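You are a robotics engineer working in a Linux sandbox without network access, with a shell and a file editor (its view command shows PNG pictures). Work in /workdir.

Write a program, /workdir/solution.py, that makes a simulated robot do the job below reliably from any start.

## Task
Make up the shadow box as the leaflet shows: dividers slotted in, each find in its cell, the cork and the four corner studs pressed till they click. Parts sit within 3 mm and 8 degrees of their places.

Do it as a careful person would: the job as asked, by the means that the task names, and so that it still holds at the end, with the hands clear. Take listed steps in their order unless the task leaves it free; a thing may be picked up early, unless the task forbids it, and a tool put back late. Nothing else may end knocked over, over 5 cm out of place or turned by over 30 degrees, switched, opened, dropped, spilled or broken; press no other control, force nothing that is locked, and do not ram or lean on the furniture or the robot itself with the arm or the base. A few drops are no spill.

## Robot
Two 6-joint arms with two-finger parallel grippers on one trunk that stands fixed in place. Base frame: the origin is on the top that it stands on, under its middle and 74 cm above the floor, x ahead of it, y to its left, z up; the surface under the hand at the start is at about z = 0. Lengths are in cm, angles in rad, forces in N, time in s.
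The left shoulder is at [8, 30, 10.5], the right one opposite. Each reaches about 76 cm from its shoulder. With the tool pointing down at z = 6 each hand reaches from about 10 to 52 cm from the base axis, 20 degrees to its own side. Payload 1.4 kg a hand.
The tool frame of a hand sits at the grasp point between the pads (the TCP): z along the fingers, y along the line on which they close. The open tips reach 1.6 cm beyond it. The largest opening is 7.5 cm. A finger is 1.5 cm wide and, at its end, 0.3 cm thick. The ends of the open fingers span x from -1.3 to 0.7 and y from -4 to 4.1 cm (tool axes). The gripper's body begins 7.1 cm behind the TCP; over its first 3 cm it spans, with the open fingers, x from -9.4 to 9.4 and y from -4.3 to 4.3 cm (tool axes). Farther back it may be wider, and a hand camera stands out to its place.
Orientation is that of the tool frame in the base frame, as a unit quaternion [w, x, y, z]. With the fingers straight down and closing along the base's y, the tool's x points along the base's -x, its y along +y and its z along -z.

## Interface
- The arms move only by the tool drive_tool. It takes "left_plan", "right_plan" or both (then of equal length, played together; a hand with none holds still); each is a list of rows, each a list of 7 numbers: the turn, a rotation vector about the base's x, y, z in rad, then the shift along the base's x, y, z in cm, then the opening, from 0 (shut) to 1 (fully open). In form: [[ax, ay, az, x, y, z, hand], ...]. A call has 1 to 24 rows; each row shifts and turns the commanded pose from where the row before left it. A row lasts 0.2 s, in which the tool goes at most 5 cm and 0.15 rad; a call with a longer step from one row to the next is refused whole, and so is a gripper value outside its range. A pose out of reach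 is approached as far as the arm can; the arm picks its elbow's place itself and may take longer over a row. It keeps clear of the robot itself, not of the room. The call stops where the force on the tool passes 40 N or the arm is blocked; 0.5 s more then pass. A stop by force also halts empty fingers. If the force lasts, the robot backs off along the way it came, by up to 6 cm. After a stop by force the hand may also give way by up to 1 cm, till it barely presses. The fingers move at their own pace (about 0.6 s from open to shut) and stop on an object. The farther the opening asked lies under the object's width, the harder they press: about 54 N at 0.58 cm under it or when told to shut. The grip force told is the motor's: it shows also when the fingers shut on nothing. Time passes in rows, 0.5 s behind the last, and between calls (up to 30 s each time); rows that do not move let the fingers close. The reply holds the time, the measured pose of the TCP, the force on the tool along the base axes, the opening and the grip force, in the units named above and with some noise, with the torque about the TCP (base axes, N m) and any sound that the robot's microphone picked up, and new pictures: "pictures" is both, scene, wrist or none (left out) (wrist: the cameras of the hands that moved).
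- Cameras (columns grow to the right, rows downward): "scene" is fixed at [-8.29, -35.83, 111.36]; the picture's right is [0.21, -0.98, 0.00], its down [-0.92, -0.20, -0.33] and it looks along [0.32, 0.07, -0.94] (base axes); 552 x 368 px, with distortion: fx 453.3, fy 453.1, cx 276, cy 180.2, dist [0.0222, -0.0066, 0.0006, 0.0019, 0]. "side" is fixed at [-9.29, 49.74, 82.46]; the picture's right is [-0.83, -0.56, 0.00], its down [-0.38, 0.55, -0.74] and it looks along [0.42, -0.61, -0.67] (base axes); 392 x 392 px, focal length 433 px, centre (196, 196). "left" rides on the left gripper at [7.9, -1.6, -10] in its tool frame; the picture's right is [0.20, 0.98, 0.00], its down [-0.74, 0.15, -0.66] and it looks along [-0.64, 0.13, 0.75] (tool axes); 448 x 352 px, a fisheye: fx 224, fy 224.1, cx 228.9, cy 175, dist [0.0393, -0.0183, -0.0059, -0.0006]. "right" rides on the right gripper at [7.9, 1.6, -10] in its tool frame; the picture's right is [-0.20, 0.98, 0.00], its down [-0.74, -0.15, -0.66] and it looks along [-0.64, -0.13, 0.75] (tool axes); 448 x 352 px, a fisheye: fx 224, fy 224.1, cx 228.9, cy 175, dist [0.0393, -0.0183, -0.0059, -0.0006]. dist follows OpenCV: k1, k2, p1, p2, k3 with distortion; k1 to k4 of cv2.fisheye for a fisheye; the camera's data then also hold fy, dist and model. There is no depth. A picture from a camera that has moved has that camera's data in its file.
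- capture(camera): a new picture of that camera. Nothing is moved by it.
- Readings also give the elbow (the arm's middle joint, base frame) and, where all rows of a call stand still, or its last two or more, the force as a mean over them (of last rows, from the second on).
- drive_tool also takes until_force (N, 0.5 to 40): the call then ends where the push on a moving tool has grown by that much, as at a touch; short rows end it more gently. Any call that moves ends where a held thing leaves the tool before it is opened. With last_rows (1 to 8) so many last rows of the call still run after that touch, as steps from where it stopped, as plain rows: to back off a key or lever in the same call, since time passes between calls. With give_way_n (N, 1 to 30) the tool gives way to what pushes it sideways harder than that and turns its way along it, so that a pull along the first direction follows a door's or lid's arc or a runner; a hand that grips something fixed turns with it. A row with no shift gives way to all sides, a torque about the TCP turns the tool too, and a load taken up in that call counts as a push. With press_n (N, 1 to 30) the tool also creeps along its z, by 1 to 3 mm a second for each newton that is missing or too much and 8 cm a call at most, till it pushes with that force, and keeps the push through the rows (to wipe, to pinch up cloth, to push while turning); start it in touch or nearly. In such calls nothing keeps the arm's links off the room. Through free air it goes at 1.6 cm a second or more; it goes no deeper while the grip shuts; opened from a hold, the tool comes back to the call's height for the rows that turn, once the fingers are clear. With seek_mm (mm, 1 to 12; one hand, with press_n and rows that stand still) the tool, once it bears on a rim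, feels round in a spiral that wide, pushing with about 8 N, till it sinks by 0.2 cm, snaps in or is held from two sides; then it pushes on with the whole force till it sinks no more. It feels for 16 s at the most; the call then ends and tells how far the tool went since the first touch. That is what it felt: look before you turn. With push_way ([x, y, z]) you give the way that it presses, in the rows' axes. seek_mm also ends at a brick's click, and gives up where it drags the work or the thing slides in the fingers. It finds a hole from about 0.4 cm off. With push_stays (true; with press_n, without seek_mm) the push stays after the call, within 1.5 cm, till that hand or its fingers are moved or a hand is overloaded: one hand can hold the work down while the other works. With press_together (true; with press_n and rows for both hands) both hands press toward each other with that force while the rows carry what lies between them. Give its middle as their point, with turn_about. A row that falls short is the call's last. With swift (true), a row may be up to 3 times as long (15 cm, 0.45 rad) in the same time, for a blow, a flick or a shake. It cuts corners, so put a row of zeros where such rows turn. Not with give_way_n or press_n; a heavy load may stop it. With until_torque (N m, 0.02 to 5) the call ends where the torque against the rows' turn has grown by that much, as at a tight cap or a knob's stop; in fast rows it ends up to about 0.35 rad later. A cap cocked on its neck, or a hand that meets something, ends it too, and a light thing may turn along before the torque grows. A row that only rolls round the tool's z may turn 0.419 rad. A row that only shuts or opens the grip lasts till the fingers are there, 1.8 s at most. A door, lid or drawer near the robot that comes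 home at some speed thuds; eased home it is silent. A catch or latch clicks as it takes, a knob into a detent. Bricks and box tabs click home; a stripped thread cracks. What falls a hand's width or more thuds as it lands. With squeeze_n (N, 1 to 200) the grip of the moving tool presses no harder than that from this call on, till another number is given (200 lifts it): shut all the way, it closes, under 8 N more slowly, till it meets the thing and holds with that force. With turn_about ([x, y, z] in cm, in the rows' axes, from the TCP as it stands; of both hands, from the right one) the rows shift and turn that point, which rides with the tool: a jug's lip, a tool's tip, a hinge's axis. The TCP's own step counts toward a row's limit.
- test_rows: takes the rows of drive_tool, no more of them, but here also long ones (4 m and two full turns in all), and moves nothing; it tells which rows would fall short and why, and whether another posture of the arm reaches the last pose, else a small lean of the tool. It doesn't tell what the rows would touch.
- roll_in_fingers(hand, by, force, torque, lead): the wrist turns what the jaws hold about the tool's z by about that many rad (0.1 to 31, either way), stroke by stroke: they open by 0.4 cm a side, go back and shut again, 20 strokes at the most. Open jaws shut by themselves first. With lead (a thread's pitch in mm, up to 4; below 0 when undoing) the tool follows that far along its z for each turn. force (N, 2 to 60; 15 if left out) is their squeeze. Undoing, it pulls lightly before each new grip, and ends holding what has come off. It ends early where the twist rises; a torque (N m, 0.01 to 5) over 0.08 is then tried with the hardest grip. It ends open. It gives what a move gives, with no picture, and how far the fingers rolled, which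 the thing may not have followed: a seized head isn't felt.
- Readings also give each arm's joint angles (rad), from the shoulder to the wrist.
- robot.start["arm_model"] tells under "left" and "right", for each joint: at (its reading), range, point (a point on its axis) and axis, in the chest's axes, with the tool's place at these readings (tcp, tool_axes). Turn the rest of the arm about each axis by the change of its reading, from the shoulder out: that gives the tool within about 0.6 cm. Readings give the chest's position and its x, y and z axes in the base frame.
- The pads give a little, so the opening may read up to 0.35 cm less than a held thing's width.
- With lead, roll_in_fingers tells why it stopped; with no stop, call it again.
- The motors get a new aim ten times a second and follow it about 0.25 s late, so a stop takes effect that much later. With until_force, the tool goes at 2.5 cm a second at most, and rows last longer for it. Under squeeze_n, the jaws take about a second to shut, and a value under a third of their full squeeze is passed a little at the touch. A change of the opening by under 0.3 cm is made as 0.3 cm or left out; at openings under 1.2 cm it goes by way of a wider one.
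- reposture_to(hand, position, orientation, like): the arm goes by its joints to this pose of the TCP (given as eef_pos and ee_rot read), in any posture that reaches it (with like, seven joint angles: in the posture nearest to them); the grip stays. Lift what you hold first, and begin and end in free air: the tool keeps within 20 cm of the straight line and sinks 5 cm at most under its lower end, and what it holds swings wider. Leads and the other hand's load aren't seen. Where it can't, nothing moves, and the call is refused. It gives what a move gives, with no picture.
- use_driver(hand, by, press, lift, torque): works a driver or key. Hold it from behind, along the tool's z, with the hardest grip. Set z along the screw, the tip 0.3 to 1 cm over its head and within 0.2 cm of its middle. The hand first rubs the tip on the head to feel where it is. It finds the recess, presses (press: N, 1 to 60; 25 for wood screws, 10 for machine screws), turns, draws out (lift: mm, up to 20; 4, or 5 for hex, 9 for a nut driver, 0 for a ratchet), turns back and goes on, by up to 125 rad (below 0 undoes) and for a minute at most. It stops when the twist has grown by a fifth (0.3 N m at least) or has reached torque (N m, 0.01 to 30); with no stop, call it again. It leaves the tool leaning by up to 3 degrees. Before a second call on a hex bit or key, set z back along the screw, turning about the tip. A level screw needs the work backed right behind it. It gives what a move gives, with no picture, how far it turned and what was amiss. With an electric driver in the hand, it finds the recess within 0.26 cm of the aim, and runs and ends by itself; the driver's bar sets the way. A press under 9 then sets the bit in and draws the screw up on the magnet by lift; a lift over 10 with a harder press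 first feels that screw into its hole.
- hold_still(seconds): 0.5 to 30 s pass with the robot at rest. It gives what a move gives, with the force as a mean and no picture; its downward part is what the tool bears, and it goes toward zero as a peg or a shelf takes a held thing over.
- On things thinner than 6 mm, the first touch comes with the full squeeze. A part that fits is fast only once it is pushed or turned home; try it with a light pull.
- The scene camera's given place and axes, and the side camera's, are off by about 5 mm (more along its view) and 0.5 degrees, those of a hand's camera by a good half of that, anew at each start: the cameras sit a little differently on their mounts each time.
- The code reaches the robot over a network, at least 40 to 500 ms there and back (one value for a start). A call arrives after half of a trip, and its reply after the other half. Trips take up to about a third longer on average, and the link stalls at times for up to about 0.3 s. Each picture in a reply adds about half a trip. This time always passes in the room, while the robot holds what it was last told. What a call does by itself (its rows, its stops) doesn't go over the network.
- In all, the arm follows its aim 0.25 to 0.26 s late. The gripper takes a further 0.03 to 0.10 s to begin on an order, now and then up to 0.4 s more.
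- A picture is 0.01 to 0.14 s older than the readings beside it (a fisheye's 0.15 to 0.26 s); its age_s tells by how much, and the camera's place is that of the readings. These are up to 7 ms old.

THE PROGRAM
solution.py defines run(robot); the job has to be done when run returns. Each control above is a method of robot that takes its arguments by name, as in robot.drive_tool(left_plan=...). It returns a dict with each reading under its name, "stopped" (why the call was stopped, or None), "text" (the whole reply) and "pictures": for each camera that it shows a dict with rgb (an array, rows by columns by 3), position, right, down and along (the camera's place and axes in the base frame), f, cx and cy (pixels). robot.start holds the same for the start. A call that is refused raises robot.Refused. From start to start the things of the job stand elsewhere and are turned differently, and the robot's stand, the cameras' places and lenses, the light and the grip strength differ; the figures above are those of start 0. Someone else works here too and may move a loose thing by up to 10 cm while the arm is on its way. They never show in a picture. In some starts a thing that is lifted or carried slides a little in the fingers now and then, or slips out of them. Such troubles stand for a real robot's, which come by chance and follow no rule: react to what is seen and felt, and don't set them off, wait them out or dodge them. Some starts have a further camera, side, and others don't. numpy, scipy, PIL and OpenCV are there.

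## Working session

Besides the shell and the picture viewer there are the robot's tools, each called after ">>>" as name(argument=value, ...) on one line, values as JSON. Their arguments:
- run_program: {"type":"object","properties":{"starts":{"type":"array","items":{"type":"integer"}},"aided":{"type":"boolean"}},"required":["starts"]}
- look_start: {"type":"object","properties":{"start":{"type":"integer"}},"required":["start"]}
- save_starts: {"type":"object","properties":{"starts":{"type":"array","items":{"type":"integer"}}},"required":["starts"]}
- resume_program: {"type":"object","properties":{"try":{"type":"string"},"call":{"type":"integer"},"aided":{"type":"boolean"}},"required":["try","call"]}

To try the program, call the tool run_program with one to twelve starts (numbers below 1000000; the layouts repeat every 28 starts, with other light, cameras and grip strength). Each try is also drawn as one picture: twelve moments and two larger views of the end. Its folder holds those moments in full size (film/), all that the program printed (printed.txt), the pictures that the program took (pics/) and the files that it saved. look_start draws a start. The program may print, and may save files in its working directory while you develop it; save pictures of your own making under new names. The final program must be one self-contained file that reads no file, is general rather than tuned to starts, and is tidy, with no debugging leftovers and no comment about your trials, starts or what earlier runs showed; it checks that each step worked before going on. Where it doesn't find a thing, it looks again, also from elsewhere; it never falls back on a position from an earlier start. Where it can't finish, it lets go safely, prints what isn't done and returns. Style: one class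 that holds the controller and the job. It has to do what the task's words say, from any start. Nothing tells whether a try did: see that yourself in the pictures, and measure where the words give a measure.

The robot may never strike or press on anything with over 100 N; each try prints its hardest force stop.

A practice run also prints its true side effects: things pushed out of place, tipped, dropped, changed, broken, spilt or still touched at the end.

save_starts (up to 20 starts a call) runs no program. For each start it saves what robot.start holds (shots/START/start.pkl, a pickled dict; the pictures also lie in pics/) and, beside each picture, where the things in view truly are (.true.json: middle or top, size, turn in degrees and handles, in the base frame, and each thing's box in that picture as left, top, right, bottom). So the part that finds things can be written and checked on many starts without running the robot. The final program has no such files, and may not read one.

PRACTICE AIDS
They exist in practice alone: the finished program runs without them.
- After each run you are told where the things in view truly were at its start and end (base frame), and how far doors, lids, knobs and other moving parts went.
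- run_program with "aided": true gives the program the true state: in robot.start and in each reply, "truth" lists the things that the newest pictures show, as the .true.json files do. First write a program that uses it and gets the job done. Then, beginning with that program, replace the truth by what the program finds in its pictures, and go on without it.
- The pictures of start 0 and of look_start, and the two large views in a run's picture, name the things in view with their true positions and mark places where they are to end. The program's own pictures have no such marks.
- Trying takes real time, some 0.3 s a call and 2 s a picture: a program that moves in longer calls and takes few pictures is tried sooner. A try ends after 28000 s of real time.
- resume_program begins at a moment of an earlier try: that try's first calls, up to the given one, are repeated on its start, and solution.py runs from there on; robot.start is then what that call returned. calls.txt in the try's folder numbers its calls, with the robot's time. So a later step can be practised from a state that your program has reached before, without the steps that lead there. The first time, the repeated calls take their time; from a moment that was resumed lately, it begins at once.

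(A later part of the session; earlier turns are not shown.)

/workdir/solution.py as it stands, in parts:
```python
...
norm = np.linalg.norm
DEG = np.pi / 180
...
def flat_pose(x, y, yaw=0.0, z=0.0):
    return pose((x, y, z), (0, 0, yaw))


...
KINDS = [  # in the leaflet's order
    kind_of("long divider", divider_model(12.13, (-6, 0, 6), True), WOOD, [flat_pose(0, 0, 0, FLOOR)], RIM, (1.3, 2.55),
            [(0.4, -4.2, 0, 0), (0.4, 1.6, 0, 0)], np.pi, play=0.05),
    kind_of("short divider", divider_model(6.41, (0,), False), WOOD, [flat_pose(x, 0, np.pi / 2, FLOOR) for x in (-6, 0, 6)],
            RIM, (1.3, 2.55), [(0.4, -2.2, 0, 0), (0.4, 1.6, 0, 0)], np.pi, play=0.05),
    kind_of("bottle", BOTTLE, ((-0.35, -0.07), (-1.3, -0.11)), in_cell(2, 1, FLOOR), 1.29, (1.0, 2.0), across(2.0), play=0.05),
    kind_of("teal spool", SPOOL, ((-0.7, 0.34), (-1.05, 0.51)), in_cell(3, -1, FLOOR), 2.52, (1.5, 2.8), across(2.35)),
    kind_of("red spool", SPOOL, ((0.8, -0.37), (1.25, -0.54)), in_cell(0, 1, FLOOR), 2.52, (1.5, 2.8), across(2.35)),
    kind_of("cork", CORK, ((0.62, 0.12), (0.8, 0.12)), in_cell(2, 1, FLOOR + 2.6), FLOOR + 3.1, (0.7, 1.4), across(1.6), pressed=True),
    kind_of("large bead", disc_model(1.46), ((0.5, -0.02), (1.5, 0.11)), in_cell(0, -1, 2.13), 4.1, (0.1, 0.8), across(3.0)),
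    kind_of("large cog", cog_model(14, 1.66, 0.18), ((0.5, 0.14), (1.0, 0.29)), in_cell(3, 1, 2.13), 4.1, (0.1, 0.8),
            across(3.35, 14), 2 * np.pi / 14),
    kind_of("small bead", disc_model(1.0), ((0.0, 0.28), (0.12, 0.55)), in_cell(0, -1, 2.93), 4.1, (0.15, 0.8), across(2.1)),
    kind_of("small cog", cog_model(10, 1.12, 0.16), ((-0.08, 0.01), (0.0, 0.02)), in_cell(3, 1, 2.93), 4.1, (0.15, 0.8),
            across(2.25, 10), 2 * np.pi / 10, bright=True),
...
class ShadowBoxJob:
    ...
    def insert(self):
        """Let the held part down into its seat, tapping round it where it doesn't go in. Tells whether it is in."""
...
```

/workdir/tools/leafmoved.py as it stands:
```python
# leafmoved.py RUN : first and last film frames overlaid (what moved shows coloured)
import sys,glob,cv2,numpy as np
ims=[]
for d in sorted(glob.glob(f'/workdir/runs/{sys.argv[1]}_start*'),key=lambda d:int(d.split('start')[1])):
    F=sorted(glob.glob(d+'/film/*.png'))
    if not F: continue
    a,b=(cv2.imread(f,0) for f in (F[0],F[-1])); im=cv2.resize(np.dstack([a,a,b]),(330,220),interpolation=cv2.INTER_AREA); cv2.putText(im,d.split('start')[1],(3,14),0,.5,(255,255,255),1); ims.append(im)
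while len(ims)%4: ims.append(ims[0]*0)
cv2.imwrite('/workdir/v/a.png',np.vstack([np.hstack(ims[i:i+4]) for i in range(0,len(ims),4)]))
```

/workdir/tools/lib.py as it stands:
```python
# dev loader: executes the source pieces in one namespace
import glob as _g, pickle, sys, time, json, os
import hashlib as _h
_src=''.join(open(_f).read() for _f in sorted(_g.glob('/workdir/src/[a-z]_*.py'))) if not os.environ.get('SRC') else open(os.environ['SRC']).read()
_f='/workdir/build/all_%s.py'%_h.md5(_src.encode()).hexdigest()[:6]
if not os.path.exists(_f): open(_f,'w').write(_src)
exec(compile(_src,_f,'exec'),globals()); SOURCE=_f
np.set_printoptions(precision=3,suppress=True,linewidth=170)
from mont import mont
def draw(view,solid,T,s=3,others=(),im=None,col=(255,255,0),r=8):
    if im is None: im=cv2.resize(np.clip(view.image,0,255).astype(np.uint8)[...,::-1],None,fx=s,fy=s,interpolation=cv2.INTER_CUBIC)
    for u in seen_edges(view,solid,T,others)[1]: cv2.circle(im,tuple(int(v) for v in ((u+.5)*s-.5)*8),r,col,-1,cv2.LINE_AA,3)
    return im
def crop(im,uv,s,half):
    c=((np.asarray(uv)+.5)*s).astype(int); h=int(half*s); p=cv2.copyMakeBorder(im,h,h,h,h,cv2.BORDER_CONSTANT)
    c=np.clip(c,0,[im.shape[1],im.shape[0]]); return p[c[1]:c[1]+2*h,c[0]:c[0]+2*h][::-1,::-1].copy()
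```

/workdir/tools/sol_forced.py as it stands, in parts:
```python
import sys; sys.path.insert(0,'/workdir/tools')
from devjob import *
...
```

```bash
cd /workdir; cmp solution.py runs/047_start391/solution.py && echo same; python tools/leafmoved.py 047 >/dev/null; cp v/a.png v/leaf.png; cat > /tmp/m.py <<'E'
import sys; sys.path.insert(0,'/workdir/tools')
from dev import *
names=['red spool','teal spool','bottle','large cog','small cog','large bead','small bead','domino','mask','thimble','long divider','short divider','short divider','short divider','cork']
D={341:"27.2 6.8 -178|36.3 4.0 18.1 9.5 24.3 3.5 18.4 3.2 18.4 3.2 36.1 10.3 36.0 10.4 30.0 10.1 30.4 3.9 24.1 9.8 27.2 6.9 27.2 6.8 21.2 6.6 33.1 7.1 24.3 3.5",
342:"26.7 13.8 -87|29.2 23.0 24.0 4.6 30.0 10.9 30.3 4.9 30.3 5.0 23.0 22.6 23.0 22.6 23.3 16.6 29.6 17.0 23.7 10.6 26.7 13.8 27.0 7.8 26.7 13.8 26.3 19.8 30.0 10.9",
343:"28 -20 -90|31.2 -11 24.9 -29 31.2 -23 31.2 -29 31.2 -29 24.9 -11 24.9 -11 24.9 -17 31.1 -16.9 24.9 -23 28 -20 28 -26 28 -14 28 -20 31.2 -23",
344:"25.6 -8.1 -91|29 0.8 22.3 -17.1 28.7 -11.2 28.6 -17.2 28.6 -17.2 22.7 1 22.7 1 22.5 -5 28.8 -5.2 22.4 -11.1 25.6 -8 25.8 -2.1 25.6 -8.1 25.5 -14.1 28.7 -11.2",
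345:"20.9 9 -17|13.3 14.7 28.6 3.2 nan nan 30.4 9.4 30.5 9.3 11.4 8.6 11.4 8.7 17.2 6.9 19 13 22.9 5.1 20.9 9 20.9 9 15.2 10.8 26.6 7.2 24.8 11.1",
346:"27.7 -1 -88|30.5 8.1 24.9 -10.1 31.1 -3.9 31.2 -9.9 31.2 -9.8 24.3 7.8 24.2 7.9 24.5 1.9 30.7 2.1 24.7 -4.1 27.8 -1 27.6 5.1 27.8 -0.9 28 -6.9 31.1 -3.9",
347:"27 -0.9 -94|30.9 7.8 23.1 -9.6 30 -4.2 29.4 -10.2 29.5 -10.2 24.6 8.3 24.6 8.3 24.1 2.3 30.3 1.8 23.7 -3.7 27 -0.9 27.5 5.1 27 -0.9 26.5 -6.9 30 -4.2",
348:"26.5 -14.8 -2|17.6 -11.3 35.4 -18.3 29.7 -11.8 35.6 -12 35.7 -12 17.4 -17.6 17.4 -17.6 23.4 -17.9 23.6 -11.6 29.4 -18.1 26.5 -14.8 32.5 -15.1 20.5 -14.5 26.5 -14.8 29.7 -11.8",
349:"26.8 -8.4 -90|29.9 0.5 23.6 -17.5 30 -11.5 29.9 -17.5 29.9 -17.5 23.7 0.6 23.7 0.5 23.7 -5.4 30 -5.4 23.6 -11.5 26.8 -8.4 26.8 -2.4 26.8 -8.4 26.8 -14.4 30 -11.5",
350:"29.6 -9.7 -95|33.4 -1 25.7 -18.4 32.4 -13 31.9 -19 31.9 -19 27.3 -0.5 27.2 -0.5 26.6 -6.5 33 -7 26.1 -12.5 29.5 -9.7 30 -3.7 29 -15.7 29.6 -9.7 32.4 -13",
363:"25.9 -26.4 -56|23.5 -17.2 28.4 -35.5 30.2 -27.1 33.5 -32 33.6 -32 18.2 -20.7 18.3 -20.7 21.6 -25.7 26.8 -22.1 25.1 -30.6 25.9 -26.4 29.3 -31.4 26 -26.4 22.5 -21.4 30.2 -27.1",
391:"25.9 -26.4 -56|23.4 -17.2 28.3 -35.6 30.2 -27.1 33.5 -32 33.5 -32 18.2 -20.7 18.2 -20.7 21.6 -25.7 26.8 -22.2 24.9 -30.6 25.9 -26.3 29.2 -31.3 25.9 -26.4 22.5 -21.4 30.2 -27.1"}
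K={k.name:k for k in KINDS}
for s,t in D.items():
    b,p=[np.array(x.split(),float) for x in t.split('|')]; B=flat_pose(b[0],b[1],b[2]*DEG)
    print(s,'worst miss %.2f cm'%np.nanmax([min(norm((B@g)[:2,3]-q) for g in K[n].goals) for n,q in zip(names,p.reshape(-1,2))]),end='; ')
ims=[]
for s in D:
    f=sorted(glob.glob(f'/workdir/runs/047_start{s}/pics/*.png')) if 'glob' in dir() else sorted(__import__('glob').glob(f'/workdir/runs/047_start{s}/pics/*.png'))
    im=cv2.imread(f[-1])[::-1,::-1][40:352].copy(); im=cv2.resize(im,(380,265),interpolation=cv2.INTER_AREA); cv2.putText(im,str(s),(3,14),0,.5,(255,255,255),1); ims.append(im)
cv2.imwrite('/workdir/v/a.png',np.vstack([np.hstack(ims[i:i+4]) for i in (0,4,8)]))
E
cd tools; python /tmp/m.py; cd ..; echo; ls runs/047_start341/film; grep -n -i "start [0-9]\|trial\|debug\|TODO\|earlier run" solution.py | head
```

```text
same
341 worst miss 0.17 cm; 342 worst miss 0.18 cm; 343 worst miss 0.11 cm; 344 worst miss 0.10 cm; 345 worst miss 0.16 cm; 346 worst miss 0.15 cm; 347 worst miss 0.15 cm; 348 worst miss 0.10 cm; 349 worst miss 0.11 cm; 350 worst miss 0.14 cm; 363 worst miss 0.15 cm; 391 worst miss 0.11 cm; 
00_0s.png
01_36s.png
02_59s.png
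03_100s.png
04_175s.png
05_253s.png
06_317s.png
07_442s.png
08_606s.png
09_787s.png
10_876s.png
11_1014s.png
```

View /workdir/v/a.png

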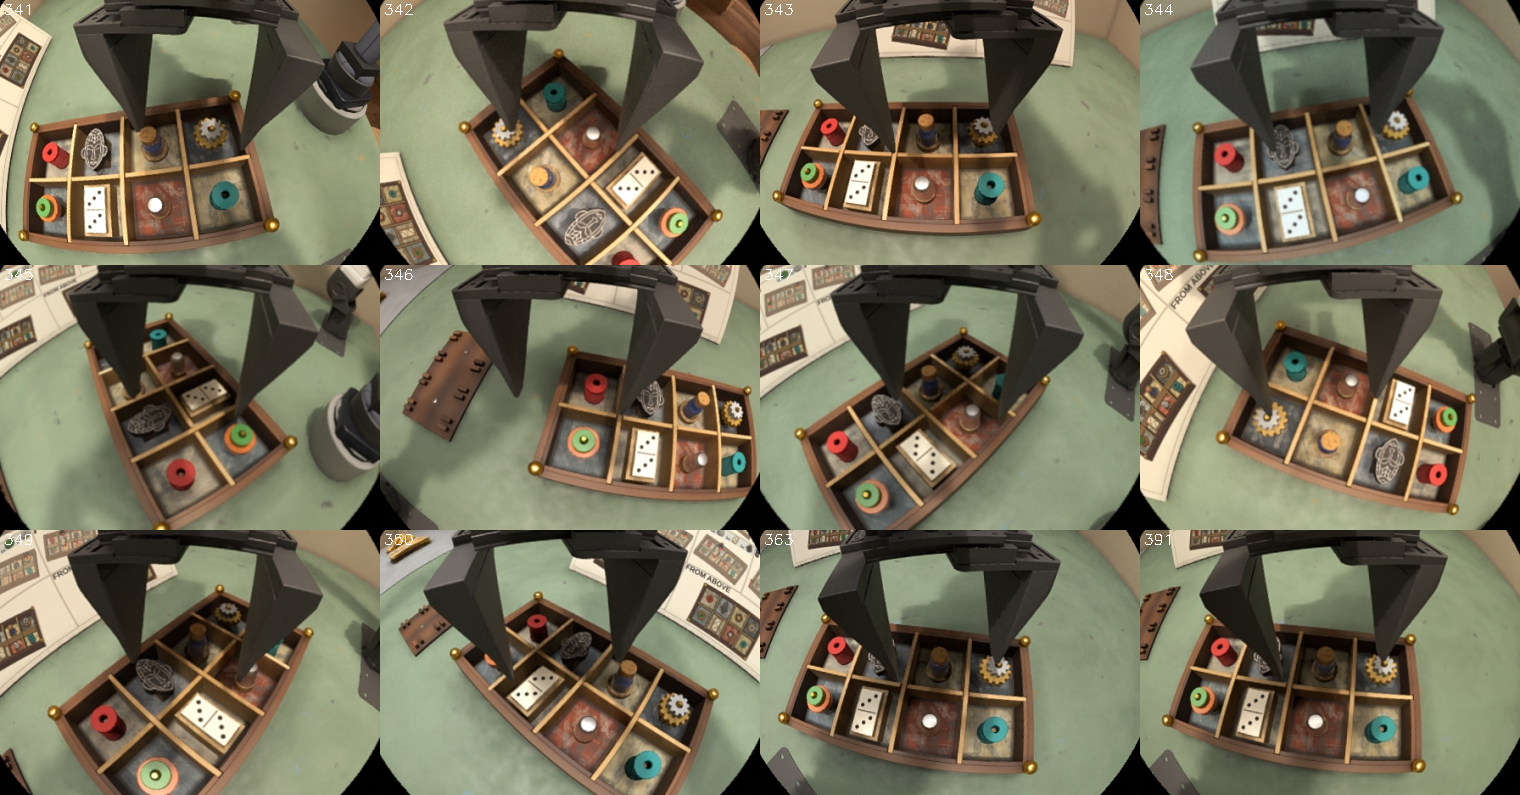

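View /workdir/v/leaf.png

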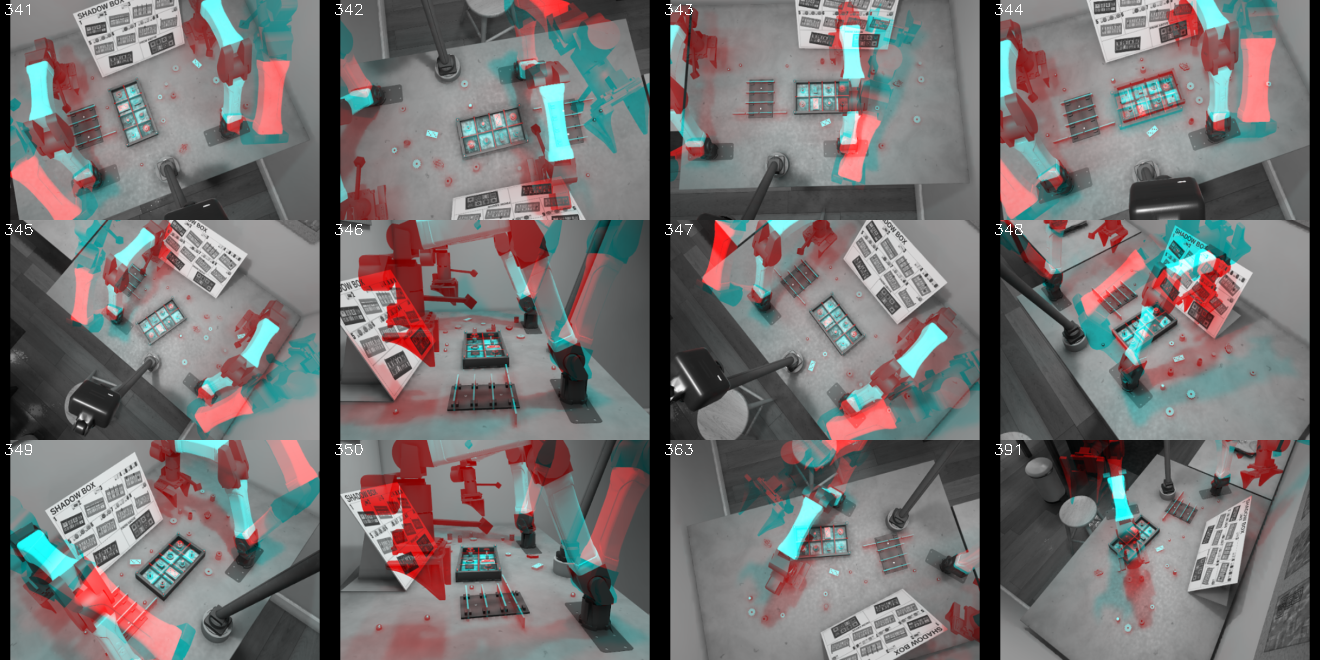

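```bash
cd /workdir; python - <<'E'
import cv2,glob,numpy as np
ims=[]
for s in (341,343,344):
    f=sorted(glob.glob(f'runs/047_start{s}/pics/*.png'))[-1]
    im=cv2.imread(f)[::-1,::-1][130:352].copy(); cv2.putText(im,str(s),(3,14),0,.5,(255,255,255),1); ims.append(cv2.resize(im,None,fx=1.5,fy=1.5,interpolation=cv2.INTER_CUBIC))
cv2.imwrite('v/a.png',np.vstack(ims))
E
```

```text
(no output)
```

View /workdir/v/a.png

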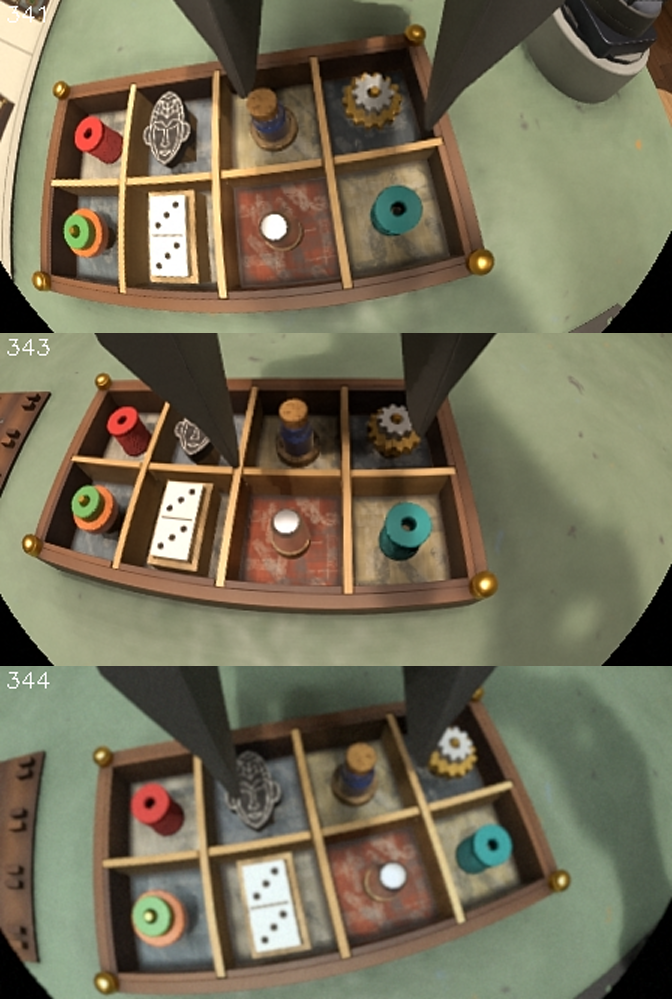

